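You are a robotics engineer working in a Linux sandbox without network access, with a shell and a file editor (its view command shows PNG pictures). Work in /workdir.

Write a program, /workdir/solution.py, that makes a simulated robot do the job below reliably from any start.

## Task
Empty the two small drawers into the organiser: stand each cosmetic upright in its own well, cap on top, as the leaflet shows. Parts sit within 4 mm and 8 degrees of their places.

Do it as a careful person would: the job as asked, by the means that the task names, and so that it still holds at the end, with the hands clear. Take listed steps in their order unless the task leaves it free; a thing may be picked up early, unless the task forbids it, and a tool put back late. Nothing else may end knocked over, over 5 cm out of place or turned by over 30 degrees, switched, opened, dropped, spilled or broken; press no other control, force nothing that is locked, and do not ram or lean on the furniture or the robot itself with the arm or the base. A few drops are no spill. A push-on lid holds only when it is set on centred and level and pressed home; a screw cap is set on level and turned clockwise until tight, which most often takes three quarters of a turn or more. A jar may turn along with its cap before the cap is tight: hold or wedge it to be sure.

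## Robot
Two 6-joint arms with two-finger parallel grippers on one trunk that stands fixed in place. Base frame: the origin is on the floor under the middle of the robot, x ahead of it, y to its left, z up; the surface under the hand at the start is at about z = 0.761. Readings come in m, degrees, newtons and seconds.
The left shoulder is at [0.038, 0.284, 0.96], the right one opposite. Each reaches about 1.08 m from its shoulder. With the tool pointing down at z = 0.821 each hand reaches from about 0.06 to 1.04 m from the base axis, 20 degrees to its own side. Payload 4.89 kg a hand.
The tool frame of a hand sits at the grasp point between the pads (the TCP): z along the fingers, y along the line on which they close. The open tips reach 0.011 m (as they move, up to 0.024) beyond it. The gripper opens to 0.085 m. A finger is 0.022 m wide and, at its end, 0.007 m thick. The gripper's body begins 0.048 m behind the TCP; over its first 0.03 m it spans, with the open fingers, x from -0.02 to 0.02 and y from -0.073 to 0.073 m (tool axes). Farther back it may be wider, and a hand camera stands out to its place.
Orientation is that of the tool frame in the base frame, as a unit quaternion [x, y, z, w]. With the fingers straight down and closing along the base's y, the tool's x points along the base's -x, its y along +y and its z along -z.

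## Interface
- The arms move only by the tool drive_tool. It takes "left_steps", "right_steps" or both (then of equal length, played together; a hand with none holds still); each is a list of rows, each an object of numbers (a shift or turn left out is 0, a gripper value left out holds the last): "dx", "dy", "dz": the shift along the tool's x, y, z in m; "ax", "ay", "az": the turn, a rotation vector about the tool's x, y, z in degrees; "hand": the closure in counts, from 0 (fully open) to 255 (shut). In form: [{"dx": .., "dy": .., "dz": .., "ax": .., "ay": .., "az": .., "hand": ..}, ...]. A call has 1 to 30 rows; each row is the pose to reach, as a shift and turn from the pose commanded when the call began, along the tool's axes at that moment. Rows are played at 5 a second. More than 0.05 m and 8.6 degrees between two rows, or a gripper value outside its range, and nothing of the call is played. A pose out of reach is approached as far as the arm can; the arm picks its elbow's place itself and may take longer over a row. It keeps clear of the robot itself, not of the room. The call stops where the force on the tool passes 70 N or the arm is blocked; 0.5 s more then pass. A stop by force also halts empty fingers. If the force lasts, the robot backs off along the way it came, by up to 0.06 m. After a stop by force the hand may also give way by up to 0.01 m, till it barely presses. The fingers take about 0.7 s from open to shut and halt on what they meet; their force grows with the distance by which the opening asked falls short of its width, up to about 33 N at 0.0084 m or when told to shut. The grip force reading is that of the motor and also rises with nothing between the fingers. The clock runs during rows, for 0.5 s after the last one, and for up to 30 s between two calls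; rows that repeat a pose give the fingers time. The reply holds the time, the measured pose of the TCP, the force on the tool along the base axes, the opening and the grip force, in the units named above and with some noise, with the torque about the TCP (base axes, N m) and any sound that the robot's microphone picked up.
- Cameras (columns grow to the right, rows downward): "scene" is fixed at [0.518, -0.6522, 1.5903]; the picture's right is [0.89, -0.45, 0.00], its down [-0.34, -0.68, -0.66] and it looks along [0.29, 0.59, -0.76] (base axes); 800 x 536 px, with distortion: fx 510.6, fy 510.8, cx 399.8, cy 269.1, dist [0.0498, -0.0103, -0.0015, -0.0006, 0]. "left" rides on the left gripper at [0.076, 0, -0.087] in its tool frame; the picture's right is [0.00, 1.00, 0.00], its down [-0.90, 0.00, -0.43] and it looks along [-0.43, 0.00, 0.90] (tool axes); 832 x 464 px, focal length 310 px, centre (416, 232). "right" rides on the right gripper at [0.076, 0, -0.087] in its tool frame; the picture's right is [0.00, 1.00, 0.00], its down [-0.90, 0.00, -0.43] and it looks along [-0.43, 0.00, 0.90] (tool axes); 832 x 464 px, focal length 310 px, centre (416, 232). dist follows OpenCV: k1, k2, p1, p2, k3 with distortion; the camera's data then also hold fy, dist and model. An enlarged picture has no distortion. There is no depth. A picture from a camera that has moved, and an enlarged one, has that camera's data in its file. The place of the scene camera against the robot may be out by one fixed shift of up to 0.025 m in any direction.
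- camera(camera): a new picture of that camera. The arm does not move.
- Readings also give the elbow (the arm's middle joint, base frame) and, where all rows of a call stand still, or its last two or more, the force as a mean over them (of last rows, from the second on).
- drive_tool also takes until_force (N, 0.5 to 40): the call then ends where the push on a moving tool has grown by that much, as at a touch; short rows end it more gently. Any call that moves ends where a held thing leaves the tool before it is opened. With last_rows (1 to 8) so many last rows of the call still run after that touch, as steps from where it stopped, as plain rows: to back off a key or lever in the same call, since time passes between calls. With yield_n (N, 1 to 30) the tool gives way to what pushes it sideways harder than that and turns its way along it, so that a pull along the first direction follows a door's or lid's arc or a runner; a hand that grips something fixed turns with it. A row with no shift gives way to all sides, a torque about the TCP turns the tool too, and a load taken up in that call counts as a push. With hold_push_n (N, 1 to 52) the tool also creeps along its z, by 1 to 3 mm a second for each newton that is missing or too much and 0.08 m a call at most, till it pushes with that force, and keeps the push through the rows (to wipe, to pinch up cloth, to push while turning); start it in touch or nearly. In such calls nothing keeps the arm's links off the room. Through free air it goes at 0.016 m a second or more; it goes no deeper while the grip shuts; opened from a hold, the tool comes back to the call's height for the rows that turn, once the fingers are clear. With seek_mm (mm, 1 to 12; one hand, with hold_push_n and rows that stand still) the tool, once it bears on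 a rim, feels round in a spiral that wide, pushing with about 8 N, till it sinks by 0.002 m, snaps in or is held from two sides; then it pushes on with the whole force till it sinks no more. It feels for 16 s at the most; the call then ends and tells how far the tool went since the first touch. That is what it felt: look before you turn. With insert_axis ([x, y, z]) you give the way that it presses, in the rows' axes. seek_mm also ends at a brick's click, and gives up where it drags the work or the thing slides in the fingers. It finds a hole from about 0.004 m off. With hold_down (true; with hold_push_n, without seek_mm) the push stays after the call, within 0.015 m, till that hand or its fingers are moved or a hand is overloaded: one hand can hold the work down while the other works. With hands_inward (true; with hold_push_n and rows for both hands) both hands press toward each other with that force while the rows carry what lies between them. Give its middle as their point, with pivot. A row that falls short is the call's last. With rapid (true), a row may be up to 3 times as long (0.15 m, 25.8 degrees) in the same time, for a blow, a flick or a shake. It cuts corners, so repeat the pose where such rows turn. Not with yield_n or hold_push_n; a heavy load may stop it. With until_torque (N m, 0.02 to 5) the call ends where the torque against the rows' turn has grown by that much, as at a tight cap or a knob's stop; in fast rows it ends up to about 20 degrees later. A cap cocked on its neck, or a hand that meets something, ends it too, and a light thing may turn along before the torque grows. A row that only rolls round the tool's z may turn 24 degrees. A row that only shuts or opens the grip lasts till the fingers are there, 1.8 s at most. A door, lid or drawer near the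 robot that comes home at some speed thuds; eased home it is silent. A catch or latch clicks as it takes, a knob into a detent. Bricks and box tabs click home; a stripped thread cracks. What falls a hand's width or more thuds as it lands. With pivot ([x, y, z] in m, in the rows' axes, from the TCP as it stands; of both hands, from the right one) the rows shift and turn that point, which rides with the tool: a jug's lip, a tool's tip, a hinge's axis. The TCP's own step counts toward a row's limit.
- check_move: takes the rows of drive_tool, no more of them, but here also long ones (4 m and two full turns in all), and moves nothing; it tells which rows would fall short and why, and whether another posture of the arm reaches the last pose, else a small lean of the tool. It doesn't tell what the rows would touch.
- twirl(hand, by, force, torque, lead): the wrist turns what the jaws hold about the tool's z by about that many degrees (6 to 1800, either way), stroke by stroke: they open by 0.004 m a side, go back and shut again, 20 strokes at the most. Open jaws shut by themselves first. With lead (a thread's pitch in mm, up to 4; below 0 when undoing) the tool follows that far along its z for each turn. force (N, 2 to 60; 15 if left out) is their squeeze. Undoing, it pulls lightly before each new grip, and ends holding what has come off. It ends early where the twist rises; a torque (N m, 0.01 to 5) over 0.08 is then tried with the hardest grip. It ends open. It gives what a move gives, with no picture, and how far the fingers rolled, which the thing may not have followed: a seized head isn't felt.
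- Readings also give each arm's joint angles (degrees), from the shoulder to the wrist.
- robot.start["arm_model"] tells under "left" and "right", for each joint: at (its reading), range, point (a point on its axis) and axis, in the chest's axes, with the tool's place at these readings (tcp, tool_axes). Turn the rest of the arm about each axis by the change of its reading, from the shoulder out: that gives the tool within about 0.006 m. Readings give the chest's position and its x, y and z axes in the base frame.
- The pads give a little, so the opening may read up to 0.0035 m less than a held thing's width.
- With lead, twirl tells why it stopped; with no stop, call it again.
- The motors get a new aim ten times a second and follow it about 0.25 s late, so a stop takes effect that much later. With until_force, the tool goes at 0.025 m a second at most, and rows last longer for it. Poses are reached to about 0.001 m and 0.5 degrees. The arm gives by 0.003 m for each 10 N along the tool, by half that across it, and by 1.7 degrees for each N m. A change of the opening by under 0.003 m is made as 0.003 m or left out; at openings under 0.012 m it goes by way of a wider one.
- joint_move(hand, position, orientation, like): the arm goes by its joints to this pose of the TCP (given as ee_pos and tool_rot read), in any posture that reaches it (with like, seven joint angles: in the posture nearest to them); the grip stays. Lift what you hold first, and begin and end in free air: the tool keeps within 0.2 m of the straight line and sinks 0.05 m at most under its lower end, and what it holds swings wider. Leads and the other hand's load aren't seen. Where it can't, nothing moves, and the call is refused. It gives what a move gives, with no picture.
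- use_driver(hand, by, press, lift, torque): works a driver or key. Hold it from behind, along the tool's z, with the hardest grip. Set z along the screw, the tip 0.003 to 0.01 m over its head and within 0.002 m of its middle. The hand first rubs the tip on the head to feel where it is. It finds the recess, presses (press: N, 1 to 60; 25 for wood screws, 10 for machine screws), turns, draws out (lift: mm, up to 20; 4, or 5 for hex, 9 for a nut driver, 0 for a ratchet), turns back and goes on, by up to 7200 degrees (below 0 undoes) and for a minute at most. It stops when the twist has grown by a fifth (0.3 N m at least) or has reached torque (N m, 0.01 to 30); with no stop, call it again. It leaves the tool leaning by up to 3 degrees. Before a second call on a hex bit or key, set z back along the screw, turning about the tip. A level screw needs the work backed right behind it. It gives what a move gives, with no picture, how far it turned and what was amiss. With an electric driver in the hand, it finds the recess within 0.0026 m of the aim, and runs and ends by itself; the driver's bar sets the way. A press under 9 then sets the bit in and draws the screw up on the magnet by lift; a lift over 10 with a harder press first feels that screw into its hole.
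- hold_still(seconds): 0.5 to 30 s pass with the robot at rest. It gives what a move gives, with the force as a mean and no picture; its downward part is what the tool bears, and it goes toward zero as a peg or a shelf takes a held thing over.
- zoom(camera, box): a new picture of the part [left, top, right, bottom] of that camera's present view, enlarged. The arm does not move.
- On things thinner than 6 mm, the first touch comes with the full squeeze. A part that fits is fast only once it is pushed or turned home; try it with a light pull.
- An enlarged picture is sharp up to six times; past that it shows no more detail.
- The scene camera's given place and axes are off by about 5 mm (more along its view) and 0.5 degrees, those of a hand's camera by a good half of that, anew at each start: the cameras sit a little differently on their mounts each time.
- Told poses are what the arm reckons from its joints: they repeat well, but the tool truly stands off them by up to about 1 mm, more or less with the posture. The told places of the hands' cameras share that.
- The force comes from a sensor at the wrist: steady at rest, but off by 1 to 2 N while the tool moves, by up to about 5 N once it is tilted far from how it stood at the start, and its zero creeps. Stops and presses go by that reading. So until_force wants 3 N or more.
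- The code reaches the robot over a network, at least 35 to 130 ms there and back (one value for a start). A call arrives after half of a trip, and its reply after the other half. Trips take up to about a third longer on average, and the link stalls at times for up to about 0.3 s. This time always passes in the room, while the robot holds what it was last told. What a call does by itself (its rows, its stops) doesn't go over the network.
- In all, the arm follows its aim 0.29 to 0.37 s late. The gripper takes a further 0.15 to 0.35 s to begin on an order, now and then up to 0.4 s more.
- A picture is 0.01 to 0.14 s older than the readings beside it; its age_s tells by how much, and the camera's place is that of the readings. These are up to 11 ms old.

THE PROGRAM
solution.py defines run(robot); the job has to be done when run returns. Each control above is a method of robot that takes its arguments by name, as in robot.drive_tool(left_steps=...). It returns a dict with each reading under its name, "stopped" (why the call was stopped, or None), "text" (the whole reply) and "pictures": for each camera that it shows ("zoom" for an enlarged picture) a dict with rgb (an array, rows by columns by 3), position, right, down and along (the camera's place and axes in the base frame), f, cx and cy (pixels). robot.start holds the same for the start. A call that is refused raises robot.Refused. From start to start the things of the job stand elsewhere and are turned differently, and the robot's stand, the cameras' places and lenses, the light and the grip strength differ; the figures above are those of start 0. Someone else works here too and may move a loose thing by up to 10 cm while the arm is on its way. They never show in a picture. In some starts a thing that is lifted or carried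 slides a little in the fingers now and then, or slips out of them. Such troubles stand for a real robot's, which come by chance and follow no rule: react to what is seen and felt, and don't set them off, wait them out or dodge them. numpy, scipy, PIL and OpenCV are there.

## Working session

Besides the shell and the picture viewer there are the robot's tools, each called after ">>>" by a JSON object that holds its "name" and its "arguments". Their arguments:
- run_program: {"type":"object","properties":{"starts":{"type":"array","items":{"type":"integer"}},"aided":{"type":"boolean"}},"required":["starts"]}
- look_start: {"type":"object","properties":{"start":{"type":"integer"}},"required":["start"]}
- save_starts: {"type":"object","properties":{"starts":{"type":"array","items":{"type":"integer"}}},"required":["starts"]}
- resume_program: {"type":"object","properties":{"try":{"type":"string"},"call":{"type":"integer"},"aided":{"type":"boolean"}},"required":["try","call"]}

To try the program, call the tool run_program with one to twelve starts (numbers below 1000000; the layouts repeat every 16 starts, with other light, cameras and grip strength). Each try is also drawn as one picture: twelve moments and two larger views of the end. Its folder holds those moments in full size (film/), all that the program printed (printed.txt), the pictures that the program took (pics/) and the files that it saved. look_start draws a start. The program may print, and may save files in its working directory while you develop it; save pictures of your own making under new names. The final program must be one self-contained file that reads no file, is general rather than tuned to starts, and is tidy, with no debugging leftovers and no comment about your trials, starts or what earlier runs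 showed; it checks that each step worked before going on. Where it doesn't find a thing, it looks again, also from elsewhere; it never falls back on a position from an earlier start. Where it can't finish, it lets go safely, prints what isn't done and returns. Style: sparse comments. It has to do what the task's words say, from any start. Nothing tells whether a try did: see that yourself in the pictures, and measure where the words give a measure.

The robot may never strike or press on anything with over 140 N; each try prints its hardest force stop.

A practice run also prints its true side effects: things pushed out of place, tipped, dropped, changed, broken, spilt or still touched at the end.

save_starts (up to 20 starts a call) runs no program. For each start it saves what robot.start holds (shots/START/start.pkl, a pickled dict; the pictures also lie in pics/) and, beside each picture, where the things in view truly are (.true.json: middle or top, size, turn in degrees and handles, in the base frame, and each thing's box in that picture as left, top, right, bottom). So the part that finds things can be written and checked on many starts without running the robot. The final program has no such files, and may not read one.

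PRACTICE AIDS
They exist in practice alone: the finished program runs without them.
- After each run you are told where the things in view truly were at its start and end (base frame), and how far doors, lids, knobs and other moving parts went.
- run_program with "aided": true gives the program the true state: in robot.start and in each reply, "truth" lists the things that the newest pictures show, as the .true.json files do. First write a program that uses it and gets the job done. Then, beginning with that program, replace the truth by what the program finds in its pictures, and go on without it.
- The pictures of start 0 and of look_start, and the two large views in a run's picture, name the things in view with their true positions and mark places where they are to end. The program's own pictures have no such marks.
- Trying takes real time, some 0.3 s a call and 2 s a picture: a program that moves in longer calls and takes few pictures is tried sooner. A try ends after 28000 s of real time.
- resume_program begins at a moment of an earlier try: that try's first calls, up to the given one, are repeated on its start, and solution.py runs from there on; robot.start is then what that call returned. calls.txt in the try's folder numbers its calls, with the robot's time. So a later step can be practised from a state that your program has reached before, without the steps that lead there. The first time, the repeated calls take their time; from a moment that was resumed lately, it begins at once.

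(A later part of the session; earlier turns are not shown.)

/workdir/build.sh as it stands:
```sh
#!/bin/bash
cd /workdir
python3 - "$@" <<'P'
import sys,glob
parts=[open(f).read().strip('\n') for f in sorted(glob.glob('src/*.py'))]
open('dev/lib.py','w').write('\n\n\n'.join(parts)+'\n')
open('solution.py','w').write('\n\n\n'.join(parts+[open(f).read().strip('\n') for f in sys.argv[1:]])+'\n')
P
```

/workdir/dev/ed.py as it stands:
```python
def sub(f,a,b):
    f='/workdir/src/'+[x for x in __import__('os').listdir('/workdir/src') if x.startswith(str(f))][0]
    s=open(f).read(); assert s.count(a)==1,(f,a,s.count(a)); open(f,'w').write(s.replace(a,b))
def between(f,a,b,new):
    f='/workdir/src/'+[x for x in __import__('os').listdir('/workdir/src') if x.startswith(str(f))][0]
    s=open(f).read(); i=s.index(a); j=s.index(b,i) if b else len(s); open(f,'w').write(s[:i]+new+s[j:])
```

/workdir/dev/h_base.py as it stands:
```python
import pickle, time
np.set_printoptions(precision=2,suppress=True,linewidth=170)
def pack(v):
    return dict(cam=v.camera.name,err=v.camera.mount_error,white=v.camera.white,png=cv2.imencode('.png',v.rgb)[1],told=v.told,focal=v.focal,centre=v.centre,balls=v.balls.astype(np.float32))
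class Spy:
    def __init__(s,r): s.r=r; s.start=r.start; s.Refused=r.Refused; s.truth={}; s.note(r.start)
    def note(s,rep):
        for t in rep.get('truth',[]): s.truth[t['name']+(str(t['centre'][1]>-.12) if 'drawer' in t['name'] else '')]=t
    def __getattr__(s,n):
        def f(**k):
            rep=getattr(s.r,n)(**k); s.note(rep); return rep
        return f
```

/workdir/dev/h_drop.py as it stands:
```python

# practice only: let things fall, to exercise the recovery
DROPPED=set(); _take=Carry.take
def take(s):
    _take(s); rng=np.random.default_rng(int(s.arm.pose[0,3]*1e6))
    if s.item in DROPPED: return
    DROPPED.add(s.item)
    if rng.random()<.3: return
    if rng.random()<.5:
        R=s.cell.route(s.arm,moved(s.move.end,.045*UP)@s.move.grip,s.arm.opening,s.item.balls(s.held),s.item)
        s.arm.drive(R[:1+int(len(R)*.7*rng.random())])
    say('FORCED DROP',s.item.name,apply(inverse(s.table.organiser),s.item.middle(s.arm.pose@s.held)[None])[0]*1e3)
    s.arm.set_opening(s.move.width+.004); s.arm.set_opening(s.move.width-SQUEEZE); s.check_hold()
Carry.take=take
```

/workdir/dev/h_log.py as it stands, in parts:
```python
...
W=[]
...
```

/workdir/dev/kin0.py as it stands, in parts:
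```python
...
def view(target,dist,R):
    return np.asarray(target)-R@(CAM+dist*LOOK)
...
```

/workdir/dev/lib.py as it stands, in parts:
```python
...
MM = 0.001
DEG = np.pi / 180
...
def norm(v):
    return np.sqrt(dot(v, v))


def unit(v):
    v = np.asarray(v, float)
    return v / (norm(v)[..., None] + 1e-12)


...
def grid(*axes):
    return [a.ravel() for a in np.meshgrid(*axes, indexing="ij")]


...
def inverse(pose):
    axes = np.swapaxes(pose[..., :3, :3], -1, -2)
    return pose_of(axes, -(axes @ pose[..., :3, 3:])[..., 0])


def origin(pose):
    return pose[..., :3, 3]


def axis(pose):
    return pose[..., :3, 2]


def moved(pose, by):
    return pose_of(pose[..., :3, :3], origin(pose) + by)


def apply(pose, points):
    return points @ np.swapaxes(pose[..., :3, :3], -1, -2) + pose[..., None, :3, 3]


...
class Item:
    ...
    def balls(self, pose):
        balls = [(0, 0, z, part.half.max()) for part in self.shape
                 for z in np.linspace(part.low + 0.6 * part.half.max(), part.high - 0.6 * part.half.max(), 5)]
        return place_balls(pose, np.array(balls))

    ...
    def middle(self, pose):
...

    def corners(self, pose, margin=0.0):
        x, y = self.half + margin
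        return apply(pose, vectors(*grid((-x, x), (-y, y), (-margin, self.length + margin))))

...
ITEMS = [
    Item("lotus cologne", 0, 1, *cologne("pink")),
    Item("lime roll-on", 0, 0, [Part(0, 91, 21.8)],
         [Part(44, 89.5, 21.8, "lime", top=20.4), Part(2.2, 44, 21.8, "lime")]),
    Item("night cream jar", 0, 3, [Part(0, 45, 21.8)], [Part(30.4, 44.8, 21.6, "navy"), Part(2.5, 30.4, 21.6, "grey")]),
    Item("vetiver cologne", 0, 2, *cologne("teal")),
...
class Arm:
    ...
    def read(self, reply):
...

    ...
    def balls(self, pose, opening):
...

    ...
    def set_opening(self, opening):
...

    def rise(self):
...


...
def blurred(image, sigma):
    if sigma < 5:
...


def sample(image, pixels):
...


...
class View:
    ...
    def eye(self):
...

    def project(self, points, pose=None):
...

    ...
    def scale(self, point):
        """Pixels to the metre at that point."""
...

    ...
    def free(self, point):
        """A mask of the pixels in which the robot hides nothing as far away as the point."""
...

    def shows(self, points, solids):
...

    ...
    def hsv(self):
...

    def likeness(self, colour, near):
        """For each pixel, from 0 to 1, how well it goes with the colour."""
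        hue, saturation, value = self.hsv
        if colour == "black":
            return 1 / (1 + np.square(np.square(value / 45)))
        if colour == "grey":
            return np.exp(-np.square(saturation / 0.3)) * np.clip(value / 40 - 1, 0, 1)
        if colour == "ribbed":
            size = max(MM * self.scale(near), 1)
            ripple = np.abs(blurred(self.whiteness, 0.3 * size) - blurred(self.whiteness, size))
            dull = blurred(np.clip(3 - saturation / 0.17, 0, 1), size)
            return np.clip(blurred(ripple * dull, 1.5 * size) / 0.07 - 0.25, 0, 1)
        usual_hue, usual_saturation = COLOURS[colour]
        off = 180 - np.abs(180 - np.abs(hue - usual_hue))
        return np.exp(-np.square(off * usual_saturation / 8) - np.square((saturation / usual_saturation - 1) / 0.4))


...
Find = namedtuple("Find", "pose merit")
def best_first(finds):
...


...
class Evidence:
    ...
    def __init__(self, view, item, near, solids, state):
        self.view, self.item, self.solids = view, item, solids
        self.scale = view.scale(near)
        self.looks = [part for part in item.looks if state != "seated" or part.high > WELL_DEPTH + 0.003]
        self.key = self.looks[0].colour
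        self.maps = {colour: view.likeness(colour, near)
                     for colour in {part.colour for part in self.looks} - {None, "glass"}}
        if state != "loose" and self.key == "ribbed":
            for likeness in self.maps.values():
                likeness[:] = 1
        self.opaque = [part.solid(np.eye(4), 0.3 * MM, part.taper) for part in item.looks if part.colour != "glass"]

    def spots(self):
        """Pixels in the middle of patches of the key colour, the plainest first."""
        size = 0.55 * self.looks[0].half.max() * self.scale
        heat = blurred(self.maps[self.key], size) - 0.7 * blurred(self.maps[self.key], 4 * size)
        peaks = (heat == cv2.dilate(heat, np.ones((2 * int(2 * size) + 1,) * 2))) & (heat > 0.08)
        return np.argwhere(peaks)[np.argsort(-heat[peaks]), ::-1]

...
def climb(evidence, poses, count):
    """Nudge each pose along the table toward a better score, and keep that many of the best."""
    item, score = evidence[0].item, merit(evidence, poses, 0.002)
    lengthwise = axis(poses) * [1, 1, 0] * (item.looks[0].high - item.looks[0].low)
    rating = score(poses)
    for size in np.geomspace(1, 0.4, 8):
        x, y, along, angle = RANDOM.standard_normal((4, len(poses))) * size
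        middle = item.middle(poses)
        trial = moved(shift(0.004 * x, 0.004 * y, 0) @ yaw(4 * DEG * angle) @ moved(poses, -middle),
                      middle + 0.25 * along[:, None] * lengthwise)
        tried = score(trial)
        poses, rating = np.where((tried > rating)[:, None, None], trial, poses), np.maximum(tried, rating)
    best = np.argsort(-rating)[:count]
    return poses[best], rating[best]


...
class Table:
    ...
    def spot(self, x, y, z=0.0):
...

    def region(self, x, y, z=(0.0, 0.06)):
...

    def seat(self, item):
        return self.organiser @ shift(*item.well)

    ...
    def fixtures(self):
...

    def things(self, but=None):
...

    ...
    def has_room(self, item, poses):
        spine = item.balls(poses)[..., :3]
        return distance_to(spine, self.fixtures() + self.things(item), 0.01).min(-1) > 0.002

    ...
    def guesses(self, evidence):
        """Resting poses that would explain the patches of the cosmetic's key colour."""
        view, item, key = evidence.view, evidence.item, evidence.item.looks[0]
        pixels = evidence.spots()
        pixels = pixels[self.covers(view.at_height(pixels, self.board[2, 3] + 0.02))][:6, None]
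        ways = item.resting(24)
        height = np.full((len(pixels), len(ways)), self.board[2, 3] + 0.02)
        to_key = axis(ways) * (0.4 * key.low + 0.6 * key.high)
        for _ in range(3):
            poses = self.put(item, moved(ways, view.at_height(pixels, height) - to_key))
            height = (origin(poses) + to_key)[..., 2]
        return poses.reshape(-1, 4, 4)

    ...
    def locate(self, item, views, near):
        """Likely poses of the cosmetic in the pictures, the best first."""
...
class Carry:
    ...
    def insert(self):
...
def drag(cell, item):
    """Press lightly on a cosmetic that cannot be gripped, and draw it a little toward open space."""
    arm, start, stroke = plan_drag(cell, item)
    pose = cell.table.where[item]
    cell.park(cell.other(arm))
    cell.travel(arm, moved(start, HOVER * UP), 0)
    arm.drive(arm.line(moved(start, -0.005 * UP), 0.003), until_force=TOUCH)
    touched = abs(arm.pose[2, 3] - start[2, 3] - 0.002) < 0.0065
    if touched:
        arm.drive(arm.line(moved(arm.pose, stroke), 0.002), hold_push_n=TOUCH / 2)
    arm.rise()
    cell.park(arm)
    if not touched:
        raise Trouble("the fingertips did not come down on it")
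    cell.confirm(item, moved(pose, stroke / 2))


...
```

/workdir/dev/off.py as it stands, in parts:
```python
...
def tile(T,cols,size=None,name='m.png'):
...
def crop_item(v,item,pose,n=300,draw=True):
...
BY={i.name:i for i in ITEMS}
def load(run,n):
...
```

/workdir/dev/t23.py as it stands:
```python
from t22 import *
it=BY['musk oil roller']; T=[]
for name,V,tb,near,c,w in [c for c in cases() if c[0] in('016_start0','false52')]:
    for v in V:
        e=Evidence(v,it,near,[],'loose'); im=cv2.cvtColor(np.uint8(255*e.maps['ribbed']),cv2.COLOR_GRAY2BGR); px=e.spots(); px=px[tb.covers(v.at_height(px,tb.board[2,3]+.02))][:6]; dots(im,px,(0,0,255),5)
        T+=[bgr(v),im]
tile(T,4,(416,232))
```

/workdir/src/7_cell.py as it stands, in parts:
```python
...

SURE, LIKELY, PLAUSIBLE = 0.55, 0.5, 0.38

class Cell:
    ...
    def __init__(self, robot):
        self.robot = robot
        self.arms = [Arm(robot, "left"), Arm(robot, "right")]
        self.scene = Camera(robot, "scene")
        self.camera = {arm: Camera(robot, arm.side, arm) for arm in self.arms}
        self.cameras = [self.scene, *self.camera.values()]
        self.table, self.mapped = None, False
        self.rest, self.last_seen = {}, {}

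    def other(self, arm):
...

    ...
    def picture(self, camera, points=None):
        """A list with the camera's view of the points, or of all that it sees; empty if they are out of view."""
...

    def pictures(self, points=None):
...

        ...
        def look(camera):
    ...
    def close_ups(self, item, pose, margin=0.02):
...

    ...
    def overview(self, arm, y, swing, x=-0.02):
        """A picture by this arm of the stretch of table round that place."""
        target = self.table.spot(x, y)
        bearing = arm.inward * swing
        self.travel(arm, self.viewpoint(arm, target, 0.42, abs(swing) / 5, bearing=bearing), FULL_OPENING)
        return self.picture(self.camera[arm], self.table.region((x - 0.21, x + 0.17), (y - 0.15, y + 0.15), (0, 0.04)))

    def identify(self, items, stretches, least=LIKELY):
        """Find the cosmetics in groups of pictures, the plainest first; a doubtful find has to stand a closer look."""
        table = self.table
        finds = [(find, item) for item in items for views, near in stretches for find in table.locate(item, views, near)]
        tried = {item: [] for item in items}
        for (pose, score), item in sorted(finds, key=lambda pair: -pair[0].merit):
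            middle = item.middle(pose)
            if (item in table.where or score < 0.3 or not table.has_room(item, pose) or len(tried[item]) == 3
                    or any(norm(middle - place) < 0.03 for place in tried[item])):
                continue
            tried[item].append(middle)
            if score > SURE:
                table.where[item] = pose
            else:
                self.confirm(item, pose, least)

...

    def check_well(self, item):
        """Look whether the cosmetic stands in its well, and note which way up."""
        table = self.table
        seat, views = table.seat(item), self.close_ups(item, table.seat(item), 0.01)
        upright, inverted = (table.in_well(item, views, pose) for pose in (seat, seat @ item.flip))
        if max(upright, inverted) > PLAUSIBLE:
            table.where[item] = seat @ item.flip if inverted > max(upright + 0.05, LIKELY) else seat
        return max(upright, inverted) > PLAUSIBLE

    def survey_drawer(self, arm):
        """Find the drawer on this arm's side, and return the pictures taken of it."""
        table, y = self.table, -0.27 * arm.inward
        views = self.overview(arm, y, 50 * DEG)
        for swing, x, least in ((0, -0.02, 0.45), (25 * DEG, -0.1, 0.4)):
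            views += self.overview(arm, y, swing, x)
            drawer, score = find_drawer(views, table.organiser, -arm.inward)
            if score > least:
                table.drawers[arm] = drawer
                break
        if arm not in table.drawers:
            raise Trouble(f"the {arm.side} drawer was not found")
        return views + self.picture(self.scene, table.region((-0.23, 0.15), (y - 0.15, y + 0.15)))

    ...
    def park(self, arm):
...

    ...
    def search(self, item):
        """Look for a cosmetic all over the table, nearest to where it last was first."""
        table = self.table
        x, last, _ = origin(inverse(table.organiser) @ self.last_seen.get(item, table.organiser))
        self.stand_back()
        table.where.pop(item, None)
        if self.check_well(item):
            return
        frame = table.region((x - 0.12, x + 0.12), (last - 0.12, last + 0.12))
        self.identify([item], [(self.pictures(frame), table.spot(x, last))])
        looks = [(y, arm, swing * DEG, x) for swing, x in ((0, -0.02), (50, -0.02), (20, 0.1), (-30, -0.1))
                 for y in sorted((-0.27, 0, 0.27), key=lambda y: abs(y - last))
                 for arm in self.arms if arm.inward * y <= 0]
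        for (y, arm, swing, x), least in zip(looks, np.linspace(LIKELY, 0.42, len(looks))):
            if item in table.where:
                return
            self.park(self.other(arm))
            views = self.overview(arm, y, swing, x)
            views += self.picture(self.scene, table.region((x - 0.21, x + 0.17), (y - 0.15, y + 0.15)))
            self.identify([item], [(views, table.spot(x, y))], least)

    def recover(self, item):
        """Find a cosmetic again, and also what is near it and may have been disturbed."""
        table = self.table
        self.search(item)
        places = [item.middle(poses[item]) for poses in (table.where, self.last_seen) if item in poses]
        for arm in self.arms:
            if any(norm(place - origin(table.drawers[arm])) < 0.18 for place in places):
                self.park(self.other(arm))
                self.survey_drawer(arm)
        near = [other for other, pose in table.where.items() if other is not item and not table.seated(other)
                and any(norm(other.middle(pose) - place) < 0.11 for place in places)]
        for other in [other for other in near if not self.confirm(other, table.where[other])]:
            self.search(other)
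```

View /workdir/m.png

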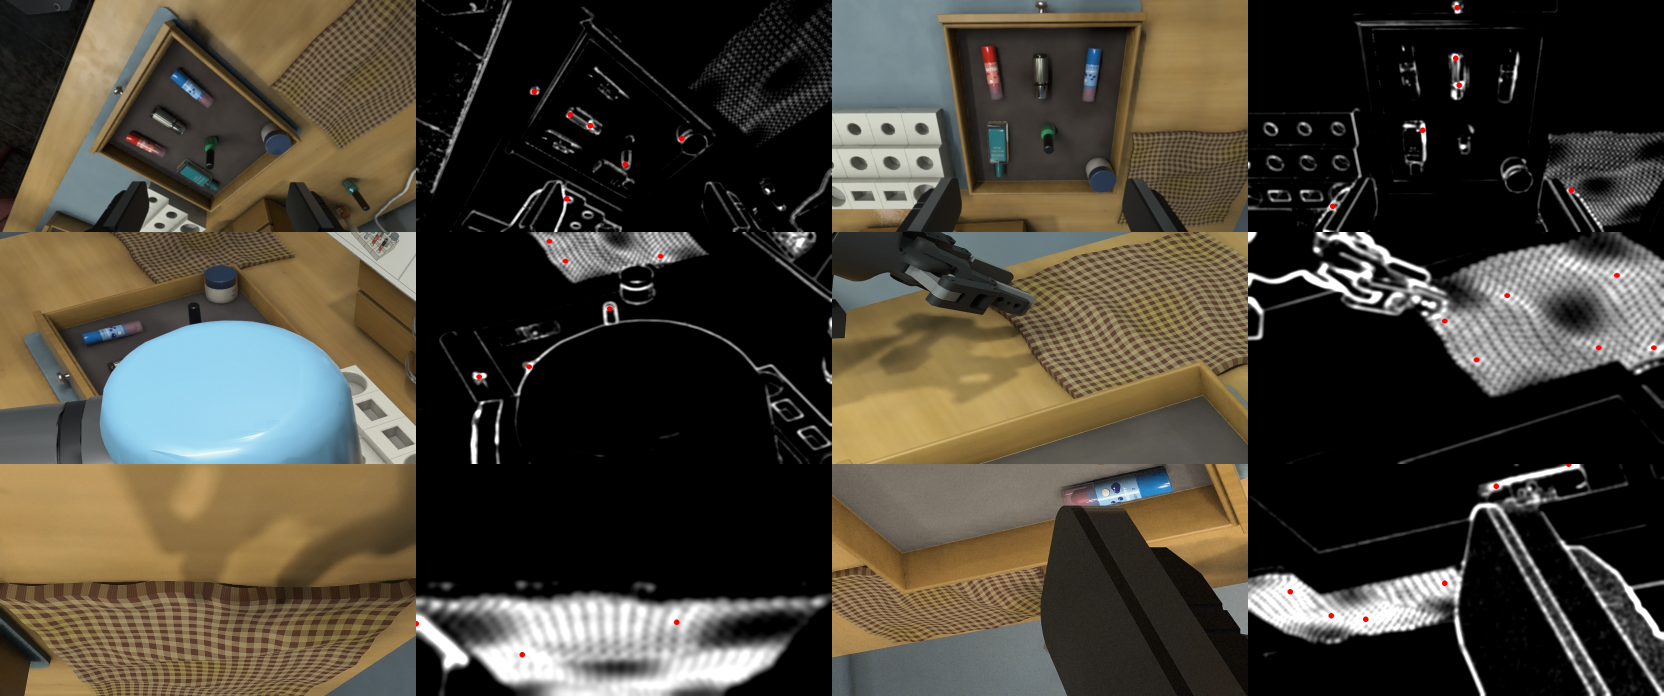

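```bash
cd /workdir && python3 - <<'E'
import sys; sys.path.insert(0,'dev')
from ed import *
between(4,'''        if colour == "ribbed":''','''        usual_hue''','''        if colour == "ribbed":
            return self.ribs(MM * self.scale(near))
''')
sub(4,'''    def likeness(self''','''    def ribs(self, millimetre):
        """Where fine colourless lines run side by side, in a patch no wider than a cosmetic."""
        size = max(millimetre, 1)
        fine = blurred(self.whiteness, 0.3 * size)
        dull = blurred(np.clip(3 - self.hsv[1] / 0.17, 0, 1), size)
        ripple = blurred(np.abs(fine - blurred(self.whiteness, size)) * dull, 1.5 * size)
        dy, dx = np.gradient(fine)
        xx, yy, xy = (blurred(product, 2 * size) for product in (dx * dx, dy * dy, dx * dy))
        parallel = np.clip(2 * np.hypot(xx - yy, 2 * xy) / (xx + yy + 1e-6) - 0.3, 0, 1)
        wide = cv2.morphologyEx(blurred(ripple, 2 * size), cv2.MORPH_OPEN, np.ones((int(30 * millimetre) | 1,) * 2))
        return np.clip((ripple - wide) / 0.07 - 0.15, 0, 1) * parallel

    def likeness(self''')
sub(4,'(blurred(product, 2 * size) for product in','(blurred(term, 2 * size) for term in')
sub(6,'''    best = np.argsort(-rating)[:count]
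''','''    middle = item.middle(poses)
    rivals = ((norm(middle - middle[:, None]) < 0.04) & (rating > rating[:, None])).sum(1)
    best = np.argsort(0.4 * rivals / count - rating)[:count]
''')
sub(6,'''and keep that many of the best."""''','''and keep that many good ones, not all in one place."""''')
sub(6,'''        spine = item.balls(poses)[..., :3]
''','''        spine = item.balls(poses)[..., 1:-1, :3]
''')
E
./build.sh dev/h_base.py dev/h_log.py; python3 dev/t22.py; python3 dev/t23.py
```

```text
start2 3  | 0.42T 0.41T 0.34t 0.33t 0.33t | 0.41T 0.41T 0.41T 0.34t 0.33t
start6 3  | 0.51T 0.51T 0.50T 0.37t 0.36t | 0.51T 0.51T 0.50T 0.37t 0.36t
start17 3  | 0.47T 0.47T 0.47T 0.37t 0.36t | 0.47T 0.47T 0.46T 0.36t 0.36t
start19 3  | 0.44T 0.44T 0.44T 0.33t 0.31t | 0.44T 0.44T 0.33t 0.31t 0.30t
start20 3  | 0.45T 0.45T 0.34t 0.32t 0.30t | 0.45T 0.45T 0.34t 0.31t 0.30t
start21 3  | 0.43T 0.43T 0.31t 0.31t 0.22F | 0.43T 0.43T 0.34t 0.31t 0.29t
start23 3  | 0.47T 0.47T 0.44t 0.36t 0.35t | 0.47T 0.47T 0.45t 0.37t 0.33t
start24 3  | 0.39T 0.39T 0.33t 0.27F 0.12F | 0.39T 0.37t 0.33t 0.27F 0.12F
start25 3  | 0.42T 0.42T 0.42T 0.31t 0.23F | 0.42T 0.42T 0.41T 0.31t 0.29F
start26 3  | 0.44T 0.43T 0.43T 0.34t 0.28t | 0.44T 0.44T 0.43T 0.35t 0.34t
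start27 3  | 0.46T 0.45T 0.45T 0.34t 0.32t | 0.46T 0.45T 0.34t 0.33t 0.32t
start28 3  | 0.53T 0.52T 0.47t 0.41t 0.36t | 0.53T 0.53T 0.41t 0.39t 0.37t
start30 3  | 0.53T 0.53T 0.53T 0.40t 0.39t | 0.53T 0.53T 0.53T 0.40t 0.37t
start31 3  | 0.53T 0.53T 0.53T 0.39t 0.38t | 0.53T 0.53T 0.53T 0.39t 0.39t
016_start15 3  | 0.62T 0.62T 0.61T 0.45t 0.44t | 0.62T 0.62T 0.61T 0.61T 0.45t
016_start15 2  | 0.55T 0.55T 0.42t 0.41t 0.33t | 0.56T 0.54T 0.41t
016_start0 3  | 0.29T 0.29T 0.26F 0.24F 0.22F | 0.29T 0.29T 0.27F 0.19F 0.17F
false25 2  | 0.34F 0.30F 0.30F 0.28F 0.25F | 0.40F 0.30F 0.30F 0.30F 0.21F
false26 3  | 0.32F 0.31F 0.30F 0.30F 0.29F | 0.34F 0.33F 0.31F 0.30F 0.26F
false27 3  | 0.39F 0.38F 0.36F 0.36F 0.33F | 0.39F 0.39F 0.38F 0.37F 0.35F
false31 3  | 0.30F 0.30F 0.29F 0.29F 0.28F | 0.30F 0.30F 0.30F 0.28F 0.27F
false52 3  | 0.37F 0.35F 0.35F 0.34F 0.33F | 0.37F 0.35F 0.35F 0.34F 0.34F
false60 3  | 0.30F 0.30F 0.29F 0.27F 0.27F | 0.32F 0.31F 0.30F 0.29F 0.28F
```

View /workdir/m.png

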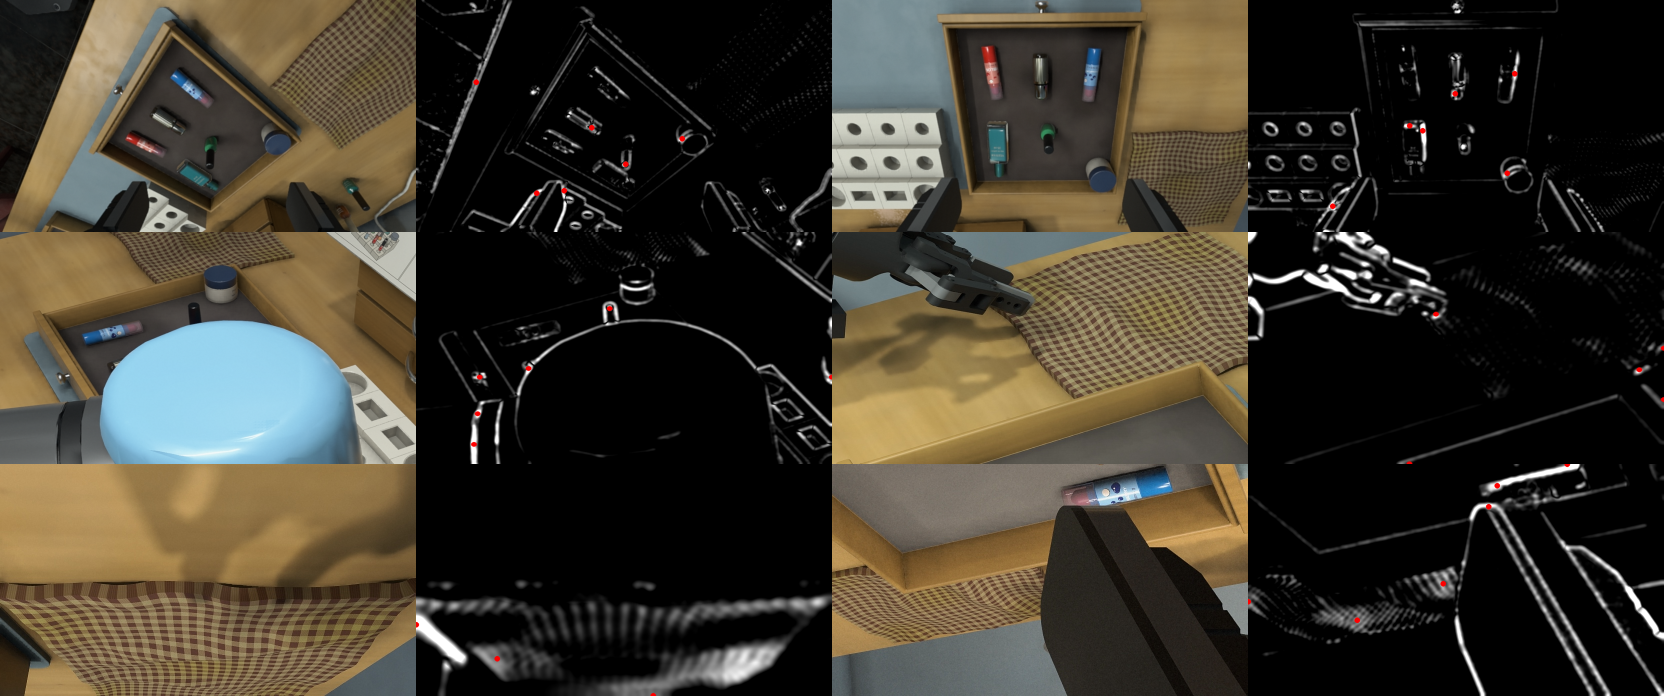

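```bash
cd /workdir && python3 - <<'E'
import sys; sys.path.insert(0,'dev')
from ed import *
sub(6,'''        self.view, self.item, self.solids = view, item, solids
''','''        self.view, self.item, self.near, self.solids = view, item, near, solids
''')
sub(6,'''        heat = blurred(self.maps[self.key], size) - 0.7 * blurred(self.maps[self.key], 4 * size)
''','''        likeness = self.maps[self.key] * self.view.free(self.near)
        heat = blurred(likeness, size) - 0.7 * blurred(likeness, 4 * size)
''')
sub(6,'[:6, None]','[:8, None]')
E
./build.sh dev/h_base.py dev/h_log.py
cat > dev/t24.py <<'E'
# regression of locate on saved close-ups (mode r), false positives of other items in them (mode f)
from off import *
import collections
rng=np.random.default_rng(int(sys.argv[3]) if len(sys.argv)>3 else 0)
F=sorted(glob.glob('runs/01[235]_*/d*_loc_*.pkl')); R=collections.defaultdict(list)
if sys.argv[1]=='r':
    F=[f for f in F if 'mus' in f]+list(rng.choice([f for f in F if 'mus' not in f],int(sys.argv[2]),replace=False))
    for f in F:
        D,V,tb,it=load(f.split('/')[1],int(f.split('/d')[1][:3]))
        if not D['finds']: continue
        r=tb.locate(it,V,D['near']); e=norm(it.middle(r[0].pose)-D['truth']['centre'])*1e3; e0=norm(it.middle(D['finds'][0][0])-D['truth']['centre'])*1e3; R[it.name].append((r[0].merit,e))
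        if e>e0+1 or r[0].merit<D['finds'][0][1]-.05 or axis(r[0].pose)@axis(D['finds'][0][0])<.99: print(f,f"{D['finds'][0][1]:.2f}->{r[0].merit:.2f} err {e0:.1f}->{e:.1f}",flush=True)
    for k,v in R.items(): v=np.array(v); print(k,len(v),f'min {v[:,0].min():.2f} med {np.median(v[:,0]):.2f} err max {v[:,1].max():.1f}')
else:
    F=glob.glob('runs/016_start15/d02[5-7]_loc*')+glob.glob('runs/016_start15/d052_loc*')+list(rng.choice(F,int(sys.argv[2]),replace=False))
    for f in F:
        D,V,tb,own=load(f.split('/')[1],int(f.split('/d')[1][:3])); W=dict(tb.where)
        if '016' in f: W.pop(own,None)
        for it in ITEMS:
            if it is own or it not in W: continue
            tb.where={o:p for o,p in W.items() if o is not it}
            r=[x for x in tb.locate(it,V,D['near']) if norm(it.middle(x.pose)-it.middle(W[it]))>.07]
            if r: R[it.name].append((round(r[0].merit,2),f[5:].split('_loc')[0]))
    for k,v in R.items(): print(k,sorted(v)[::-1][:3])
E
(OMP_NUM_THREADS=1 python3 dev/t24.py r 110 > /tmp/r.txt 2>&1 &); OMP_NUM_THREADS=1 timeout 560 python3 dev/t24.py f 30; cat /tmp/r.txt
```

```text
lime roll-on [(0.55, '015_start12/d010'), (0.48, '012_start3/d017'), (0.47, '015_start7/d018')]
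apricot nail varnish [(0.43, '015_start12/d010'), (0.39, '013_start34/d000'), (0.39, '012_start5/d001')]
lotus cologne [(0.43, '012_start3/d018'), (0.43, '012_start3/d017'), (0.38, '015_start12/d000')]
night cream jar [(0.42, '013_start45/d021'), (0.39, '015_start7/d027'), (0.39, '013_start43/d008')]
melon lip balm [(0.42, '013_start34/d000'), (0.37, '012_start3/d000'), (0.36, '013_start44/d001')]
blueberry lip balm [(0.39, '016_start15/d052'), (0.24, '013_start47/d003'), (0.23, '015_start12/d010')]
musk oil roller [(0.57, '013_start42/d009'), (0.5, '015_start12/d010'), (0.47, '015_start7/d018')]
brick lipstick [(0.47, '013_start47/d003'), (0.44, '015_start7/d027'), (0.41, '015_start12/d000')]
vetiver cologne [(0.38, '012_start3/d018'), (0.36, '012_start3/d017'), (0.05, '015_start7/d027')]
banana lip balm [(0.27, '013_start36/d032'), (0.24, '012_start6/d027')]
lilac nail varnish [(0.41, '013_start47/d003'), (0.15, '012_start6/d027')]
runs/013_start34/d023_loc_mus.pkl 0.68->0.61 err 0.6->0.6
runs/013_start42/d022_loc_mus.pkl 0.65->0.59 err 0.7->0.7
runs/013_start46/d000_loc_mus.pkl 0.72->0.66 err 0.1->0.2
runs/013_start42/d020_loc_lil.pkl 0.61->0.60 err 0.9->1.9
runs/015_start7/d022_loc_min.pkl 0.60->0.60 err 0.3->1.7
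musk oil roller 34 min 0.57 med 0.66 err max 2.1
lilac nail varnish 11 min 0.59 med 0.64 err max 1.9
lotus cologne 15 min 0.61 med 0.62 err max 2.0
mint nail varnish 16 min 0.48 med 0.65 err max 6.9
melon lip balm 11 min 0.72 med 0.77 err max 1.9
vetiver cologne 13 min 0.63 med 0.66 err max 2.6
banana lip balm 9 min 0.70 med 0.77 err max 1.4
apricot nail varnish 7 min 0.61 med 0.69 err max 1.8
brick lipstick 12 min 0.51 med 0.71 err max 1.4
lime roll-on 4 min 0.72 med 0.75 err max 1.3
blueberry lip balm 3 min 0.78 med 0.78 err max 1.1
night cream jar 9 min 0.57 med 0.79 err max 3.1
```

```bash
cd /workdir && cat > dev/t25.py <<'E'
from off import *
T=[]
for name,run,n in (('lime roll-on','015_start12',10),('lime roll-on','012_start3',17),('musk oil roller','013_start42',9),('musk oil roller','015_start12',10),('musk oil roller','015_start7',18),('brick lipstick','013_start47',3)):
    D,V,tb,own=load(run,n); it=BY[name]; P=tb.where.pop(it)
    r=best_first([x for k in range(2) for x in tb.locate(it,V,D['near']) if norm(it.middle(x.pose)-it.middle(P))>.07])[0]
    print(name,round(r.merit,2),[v.camera.name for v in V],apply(inverse(tb.organiser),it.middle(r.pose)[None])*1e3,[round(float(v.shows(it.balls(r.pose)[:,:3],tb.fixtures()+tb.things()).mean()),1) for v in V])
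    T+=([crop_item(v,it,r.pose,240) for v in V]+[np.zeros((240,240,3),np.uint8)]*2)[:3]
tile(T,6)
E
python3 dev/t25.py
```

```text
lime roll-on 0.56 ['scene', 'left', 'right'] [[117.25 187.12  39.5 ]] [0.0, 0.0, 0.8]
lime roll-on 0.47 ['left', 'right'] [[ 98.39 156.29  39.5 ]] [0.0, 0.6]
musk oil roller 0.57 ['left', 'right'] [[154.78 482.2    4.9 ]] [0.0, 1.0]
musk oil roller 0.51 ['scene', 'left', 'right'] [[155.53 473.37   4.9 ]] [0.0, 1.0, 1.0]
musk oil roller 0.48 ['left', 'right'] [[121.51 502.51   4.9 ]] [0.6, 1.0]
brick lipstick 0.42 ['scene', 'left', 'right'] [[-63.98  -6.81  59.76]] [1.0, 0.0, 0.0]
```

View /workdir/m.png

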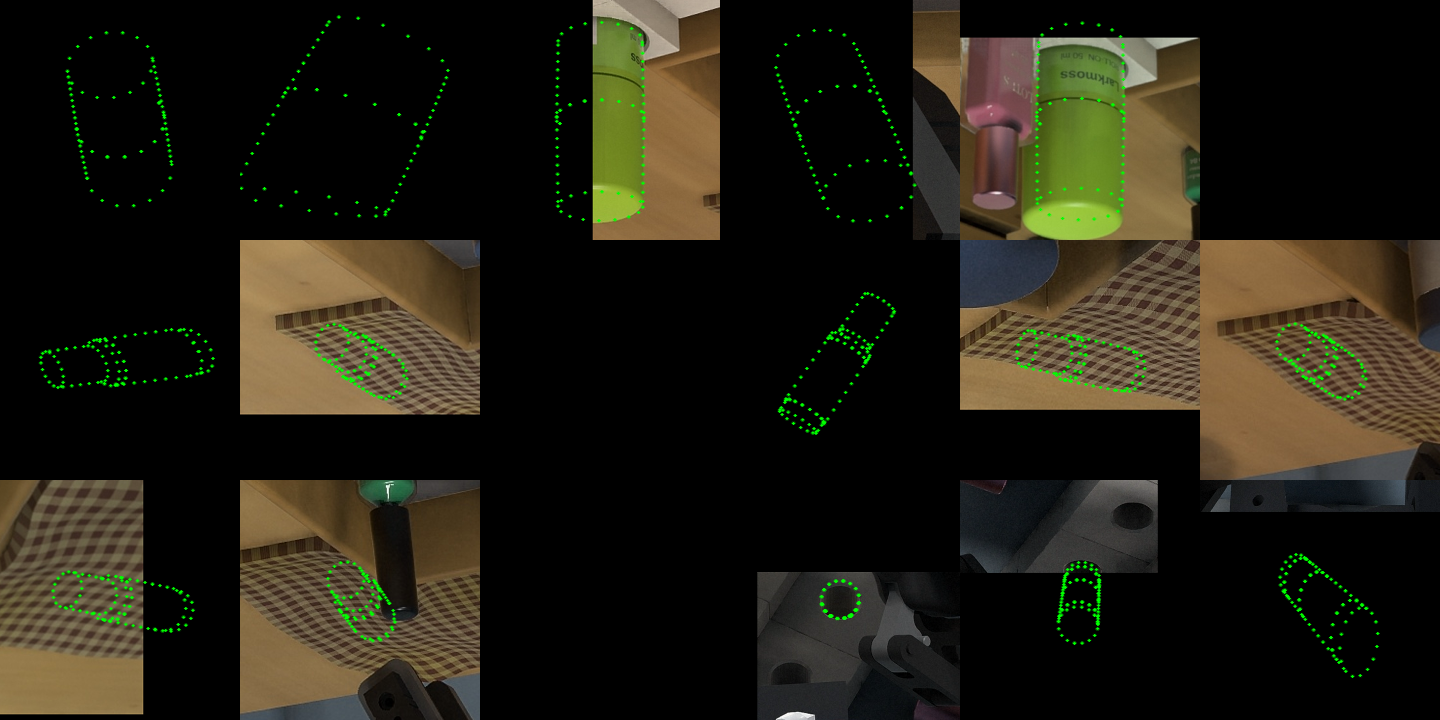

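```bash
cd /workdir && cat > dev/t26.py <<'E'
from off import *
def feats(v,P,near):
    size=max(MM*v.scale(near),1); px=v.project(P)
    rgb=blurred(v.rgb.astype(np.float32)/v.camera.white,2*size); c=sample(rgb,px); sat=1-c.min(1)/(c.max(1)+1); warm=np.log((c[:,0]+4)/(c[:,2]+4))
    fine=blurred(v.whiteness,.3*size); rip=sample(blurred(np.abs(fine-blurred(v.whiteness,size)),1.5*size),px)
    big=sample(blurred(np.abs(blurred(v.whiteness,.7*size)-blurred(v.whiteness,4*size)),3*size),px)
    lo=sample(cv2.erode(v.hsv[2],np.ones((int(7*size)|1,)*2)),px)
    return [np.median(a) for a in (sat,warm,rip,big,lo,c.max(1))]
it=BY['musk oil roller']; A=[];B=[]
for f in sorted(glob.glob('runs/01[235]_*/d*_loc_mus.pkl')):
    D,V,tb,_=load(f.split('/')[1],int(f.split('/d')[1][:3])); p=D['finds'][0][0]
    for v in V:
        side=unit(np.cross(axis(p),v.eye-origin(p))); z,s=grid(np.linspace(.01,.035,6),np.linspace(-.007,.007,5)); P=origin(p)+z[:,None]*axis(p)+s[:,None]*side
        if v.shows(P,tb.fixtures()+tb.things(it)).mean()>.9: A.append(feats(v,P,D['near']))
for run,n,x,y in (('013_start42',9,.155,.482),('015_start12',10,.155,.473),('015_start7',18,.121,.502),('016_start15',27,.12,.53),('016_start15',52,.12,.53),('016_start15',60,.12,.53),('016_start0',3,.12,.55)):
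    D,V,tb,_=load(run,n); P=tb.region(x+np.linspace(-.015,.015,5),y+np.linspace(-.015,.015,5),[0])
    for v in V:
        if v.shows(P,tb.fixtures()+tb.things(it)).mean()>.8: B.append(feats(v,P,D['near']))
print('sat warm ripple coarse min value'); print(np.percentile(A,[0,5,25,50,75,95,100],0),len(A)); print(np.percentile(B,[0,10,50,90,100],0),len(B))
E
python3 dev/t26.py
```

```text
sat warm ripple coarse min value
[[  0.03  -0.03   0.04   0.1   26.57  51.2 ]
 [  0.04   0.01   0.05   0.11  32.73  54.39]
 [  0.05   0.03   0.13   0.16  39.62  77.3 ]
 [  0.07   0.05   0.15   0.17  46.29  86.57]
 [  0.1    0.09   0.17   0.22  52.69 103.16]
 [  0.17   0.16   0.2    0.26  66.45 134.54]
 [  0.19   0.18   0.21   0.27  77.17 155.55]] 67
[[  0.33   0.37   0.06   0.04  56.4   85.46]
 [  0.34   0.39   0.07   0.07  59.48  86.51]
 [  0.35   0.41   0.09   0.11  72.12 104.76]
 [  0.38   0.44   0.1    0.14  88.77 122.51]
 [  0.38   0.45   0.13   0.14  93.38 123.75]] 14
```

```bash
cd /workdir && python3 - <<'E'
import sys; sys.path.insert(0,'dev')
from ed import *
between(4,'    def ribs(self','    def likeness(self','''    def ribs(self, millimetre):
        """Where there is a fine colourless pattern, in a patch no wider than a cosmetic."""
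        size = max(millimetre, 1)
        colour = blurred(self.rgb / np.float32(self.camera.white), 2 * size)
        dull = np.clip((colour.min(2) / (colour.max(2) + 1) - 0.65) / 0.12, 0, 1)
        ripple = blurred(np.abs(blurred(self.whiteness, 0.3 * size) - blurred(self.whiteness, size)), 1.5 * size)
        wide = cv2.morphologyEx(ripple, cv2.MORPH_OPEN, np.ones((int(30 * millimetre) | 1,) * 2))
        return dull * np.clip((ripple - wide) / 0.06 - 0.15, 0, 1)

''')
E
./build.sh dev/h_base.py dev/h_log.py; sed -i "s/if it is own or it not in W: continue/if it is own or it not in W or it.name[:3] not in (sys.argv[4:] or [it.name[:3]]): continue/" dev/t24.py
(OMP_NUM_THREADS=1 python3 dev/t24.py r 1 > /tmp/r.txt 2>&1;  OMP_NUM_THREADS=1 python3 dev/t22.py >> /tmp/r.txt 2>&1 ) & OMP_NUM_THREADS=1 timeout 560 python3 dev/t24.py f 30 0 mus;  OMP_NUM_THREADS=1 timeout 560 python3 dev/t24.py f 80 1 mus bri; wait; cut -c1-90 /tmp/r.txt
```

```text
musk oil roller [(0.47, '013_start44/d020'), (0.46, '015_start7/d027'), (0.46, '013_start44/d001')]
musk oil roller [(0.51, '015_start7/d020'), (0.48, '013_start40/d016'), (0.46, '012_start5/d023')]
brick lipstick [(0.55, '012_start9/d004'), (0.51, '015_start7/d042'), (0.51, '015_start7/d038')]
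musk oil roller 34 min 0.60 med 0.68 err max 2.1
blueberry lip balm 1 min 0.69 med 0.69 err max 0.8
start2 3  | 0.46T 0.46T 0.46T 0.38t 0.34t | 0.46T 0.46T 0.38t 0.38t 0.37t
start6 3  | 0.54T 0.54T 0.54T 0.44t | 0.54T 0.54T 0.54T 0.43t 0.43t
start17 3  | 0.51T 0.50T 0.49T 0.40t 0.39t | 0.50T 0.50T 0.50T 0.39t 0.39t
start19 3  | 0.47T 0.47T 0.36t 0.35t | 0.47T 0.47T 0.47T 0.36t 0.34t
start20 3  | 0.49T 0.49T 0.39t 0.39t 0.33t | 0.49T 0.49T 0.39t 0.38t 0.33t
start21 3  | 0.46T 0.46T 0.35t 0.33t 0.33t | 0.46T 0.46T 0.36t 0.33t 0.33t
start23 3  | 0.50T 0.50T 0.50T 0.40t 0.39t | 0.50T 0.50T 0.50T 0.50T 0.40t
start24 3  | 0.44T 0.44T 0.44T 0.38t 0.38t | 0.44T 0.38t 0.38t 0.38t 0.29F
start25 3  | 0.46T 0.46T 0.38t 0.37t | 0.46T 0.46T 0.46T 0.38t 0.35t
start26 3  | 0.47T 0.47T 0.38t | 0.47T 0.47T 0.38t 0.35t 0.30t
start27 3  | 0.49T 0.48T 0.36t 0.36t | 0.48T 0.48T 0.48T 0.36t 0.36t
start28 3  | 0.55T 0.54T 0.44t 0.44t 0.39t | 0.55T 0.54T 0.44t 0.40t 0.35t
start30 3  | 0.55T 0.55T 0.55T 0.43t 0.38t | 0.55T 0.55T 0.55T 0.43t 0.43t
start31 3  | 0.55T 0.55T 0.55T 0.42t 0.42t | 0.55T 0.55T 0.55T 0.42t 0.40t
016_start15 3  | 0.63T 0.61T 0.61T 0.45t 0.34F | 0.63T 0.62T 0.44t 0.39F 0.38F
016_start15 2  | 0.56T 0.56T 0.55T 0.55T | 0.56T 0.56T 0.56T
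016_start0 3  | 0.32T 0.32T 0.26t 0.21F 0.20F | 0.32T 0.32T 0.32T 0.26t 0.25t
false25 2  | 0.47F 0.34F 0.34F 0.30F | 0.46F 0.34F 0.33F 0.32F 0.31F
false26 3  | 0.07F | 0.16F
false27 3  | 0.15F 0.13F 0.01F | 0.18F 0.17F 0.16F
false31 3  | 0.18F | 0.21F 0.16F 0.09F
false52 3  | 0.38F 0.37F 0.28F 0.24t 0.23F | 0.38F 0.36F 0.33F 0.30t 0.19F
false60 3  | 0.09F 0.01F 0.01F | 
```

```bash
cd /workdir && python3 - <<'E'
s=open('dev/t25.py').read(); i=s.index('(('); j=s.index(')):')+2
s=s[:i]+"(('musk oil roller','015_start7',20),('musk oil roller','013_start40',16),('musk oil roller','016_start15',25),('brick lipstick','012_start9',4),('brick lipstick','015_start7',42),('brick lipstick','015_start7',38))"+s[j:]
s=s.replace("tb.where.pop(it)","tb.where.pop(it,np.eye(4))")
open('dev/t25.py','w').write(s)
E
python3 dev/t25.py
```

```text
musk oil roller 0.51 ['scene', 'left', 'right'] [[  12.45 -138.7    15.9 ]] [0.0, 0.0, 0.0]
musk oil roller 0.35 ['left', 'right'] [[151.98 515.49   4.9 ]] [0.0, 1.0]
musk oil roller 0.41 ['left', 'right'] [[-127.44 -182.96   38.  ]] [0.8, 0.0]
brick lipstick 0.55 ['scene', 'left', 'right'] [[-291.5  -103.76    3.2 ]] [1.0, 0.2, 0.6]
brick lipstick 0.52 ['scene', 'left', 'right'] [[-114.55 -483.38    3.2 ]] [1.0, 0.0, 0.0]
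brick lipstick 0.51 ['scene', 'left', 'right'] [[-113.7  -483.75    3.2 ]] [1.0, 0.0, 0.0]
```

View /workdir/m.png

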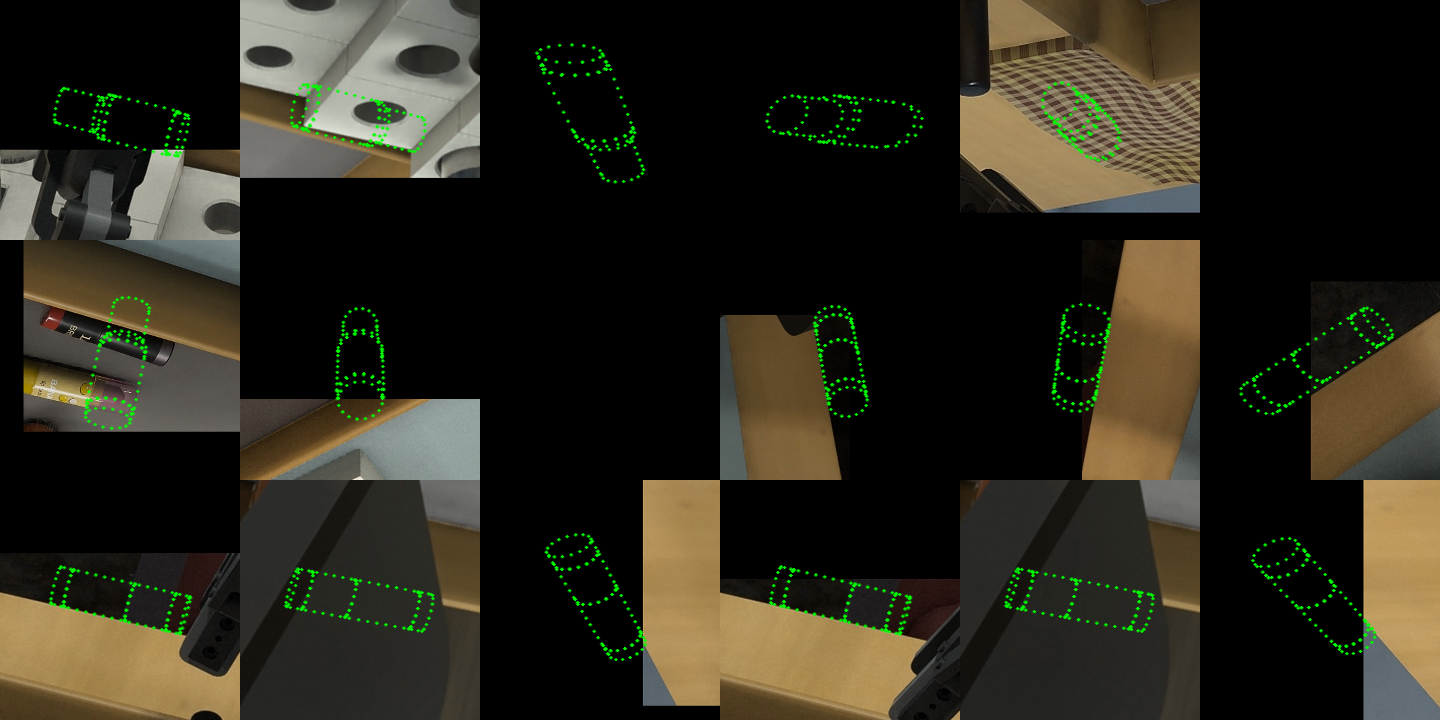

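```bash
cd /workdir && python3 - <<'E'
import sys; sys.path.insert(0,'dev')
from ed import *
sub(7,'SURE, LIKELY, PLAUSIBLE = 0.55, 0.5, 0.38','SURE, LIKELY, PLAUSIBLE = 0.56, 0.48, 0.38')
between(7,'    def identify(self','    def check_well','''    def examine(self, item, pose):
        finds = self.table.locate(item, self.close_ups(item, pose), item.middle(pose))
        return finds[0] if finds else Find(pose, 0)

    def identify(self, items, stretches):
        """Note the cosmetics that show for sure in groups of pictures, or on a closer look.

        Returns the finds that stay doubtful.
        """
        table, doubtful = self.table, []
        finds = [(find, item) for item in items for stretch in stretches for find in table.locate(item, *stretch)]
        tried = {item: [] for item in items}
        for find, item in sorted(finds, key=lambda pair: -pair[0].merit):
            if (item in table.where or find.merit < 0.28 or not table.has_room(item, find.pose)
                    or len(tried[item]) == 3 or item.count_near(find.pose, tried[item])):
                continue
            tried[item].append(find.pose)
            if find.merit < SURE:
                find = self.examine(item, find.pose)
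            if find.merit < SURE:
                doubtful.append(find)
            else:
                table.where[item] = self.last_seen[item] = find.pose
        return doubtful

    def confirm(self, item, pose):
        """Look closely for the cosmetic; the farther from the pose it seems, the surer the find has to be."""
        seen, score = self.examine(item, pose)
        self.table.where.pop(item, None)
        if score > np.interp(norm(origin(seen) - origin(pose)), (0.004, 0.005, 0.03), (PLAUSIBLE, LIKELY, SURE)):
            self.table.where[item] = seen
        if score > SURE:
            self.last_seen[item] = seen
        return item in self.table.where

''')
sub(7,'max(upright + 0.05, LIKELY)','max(upright + 0.05, 0.5)')
between(7,'''        self.identify([item], [(self.pictures(frame)''','    def recover','''        doubtful = self.identify([item], [(self.pictures(frame), table.spot(x, last))])
        places = [(y, arm) for y in sorted((-0.27, 0, 0.27), key=lambda y: abs(y - last))
                  for arm in self.arms if arm.inward * y <= 0]
        for swing, x, least in ((0, -0.02, 0.51), (20, 0.1, 0.48), (50, -0.02, 0.45), (-30, -0.1, 0.4)):
            for y, arm in places:
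                if item not in table.where:
                    self.park(self.other(arm))
                    views = self.overview(arm, y, swing * DEG, x) + self.picture(self.scene, table.stretch(x, y))
                    doubtful += self.identify([item], [(views, table.spot(x, y))])
            fresh = [Find(pose, score - 0.04 * item.count_near(pose, self.guessed[item])) for pose, score in doubtful]
            for pose, score in best_first(fresh):
                if score > least and item not in table.where:
                    table.where[item] = pose
                    self.guessed[item].append(pose)

''')
sub(7,'''        self.rest, self.last_seen = {}, {}''','''        self.rest, self.last_seen, self.guessed = {}, {}, {item: [] for item in ITEMS}''')
sub(7,'self.table.region((x - 0.21, x + 0.17), (y - 0.15, y + 0.15), (0, 0.04))','self.table.stretch(x, y)')
sub(7,'table.region((-0.23, 0.15), (y - 0.15, y + 0.15))','table.stretch(-0.02, y)')
sub(6,'''    def seat(self, item):''','''    def stretch(self, x, y):
        return self.region((x - 0.21, x + 0.17), (y - 0.15, y + 0.15), (0, 0.04))

    def seat(self, item):''')
sub(2,'''    def corners(self''','''    def count_near(self, pose, others):
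        return sum(norm(self.middle(pose) - self.middle(other)) < 0.03 for other in others)

    def corners(self''')
sub(9,'''    cell.confirm(item, moved(pose, stroke / 2))''','''    cell.confirm(item, moved(pose, stroke / (1 + item.round)))''')
s=open('dev/h_drop.py').read()
s=s.replace("s.arm.set_opening(s.move.width+.004); s.arm.set_opening","s.arm.set_opening(s.move.width+.004); s.arm.rise(); s.arm.set_opening").replace("rng.random()<.5:","rng.random()<.85:").replace("*.7*rng","*.9*rng")
open('dev/h_drop.py','w').write(s)
E
./build.sh dev/h_base.py dev/h_log.py dev/h_drop.py; python3 -c "import solution"; rm -rf runs/016_*/pics; sed -n '/def overview/,/def examine/p' src/7_cell.py
```

```text
    def overview(self, arm, y, swing, x=-0.02):
        """A picture by this arm of the stretch of table round that place."""
        target = self.table.spot(x, y)
        bearing = arm.inward * swing
        self.travel(arm, self.viewpoint(arm, target, 0.42, abs(swing) / 5, bearing=bearing), FULL_OPENING)
        return self.picture(self.camera[arm], self.table.stretch(x, y))

    def examine(self, item, pose):
```

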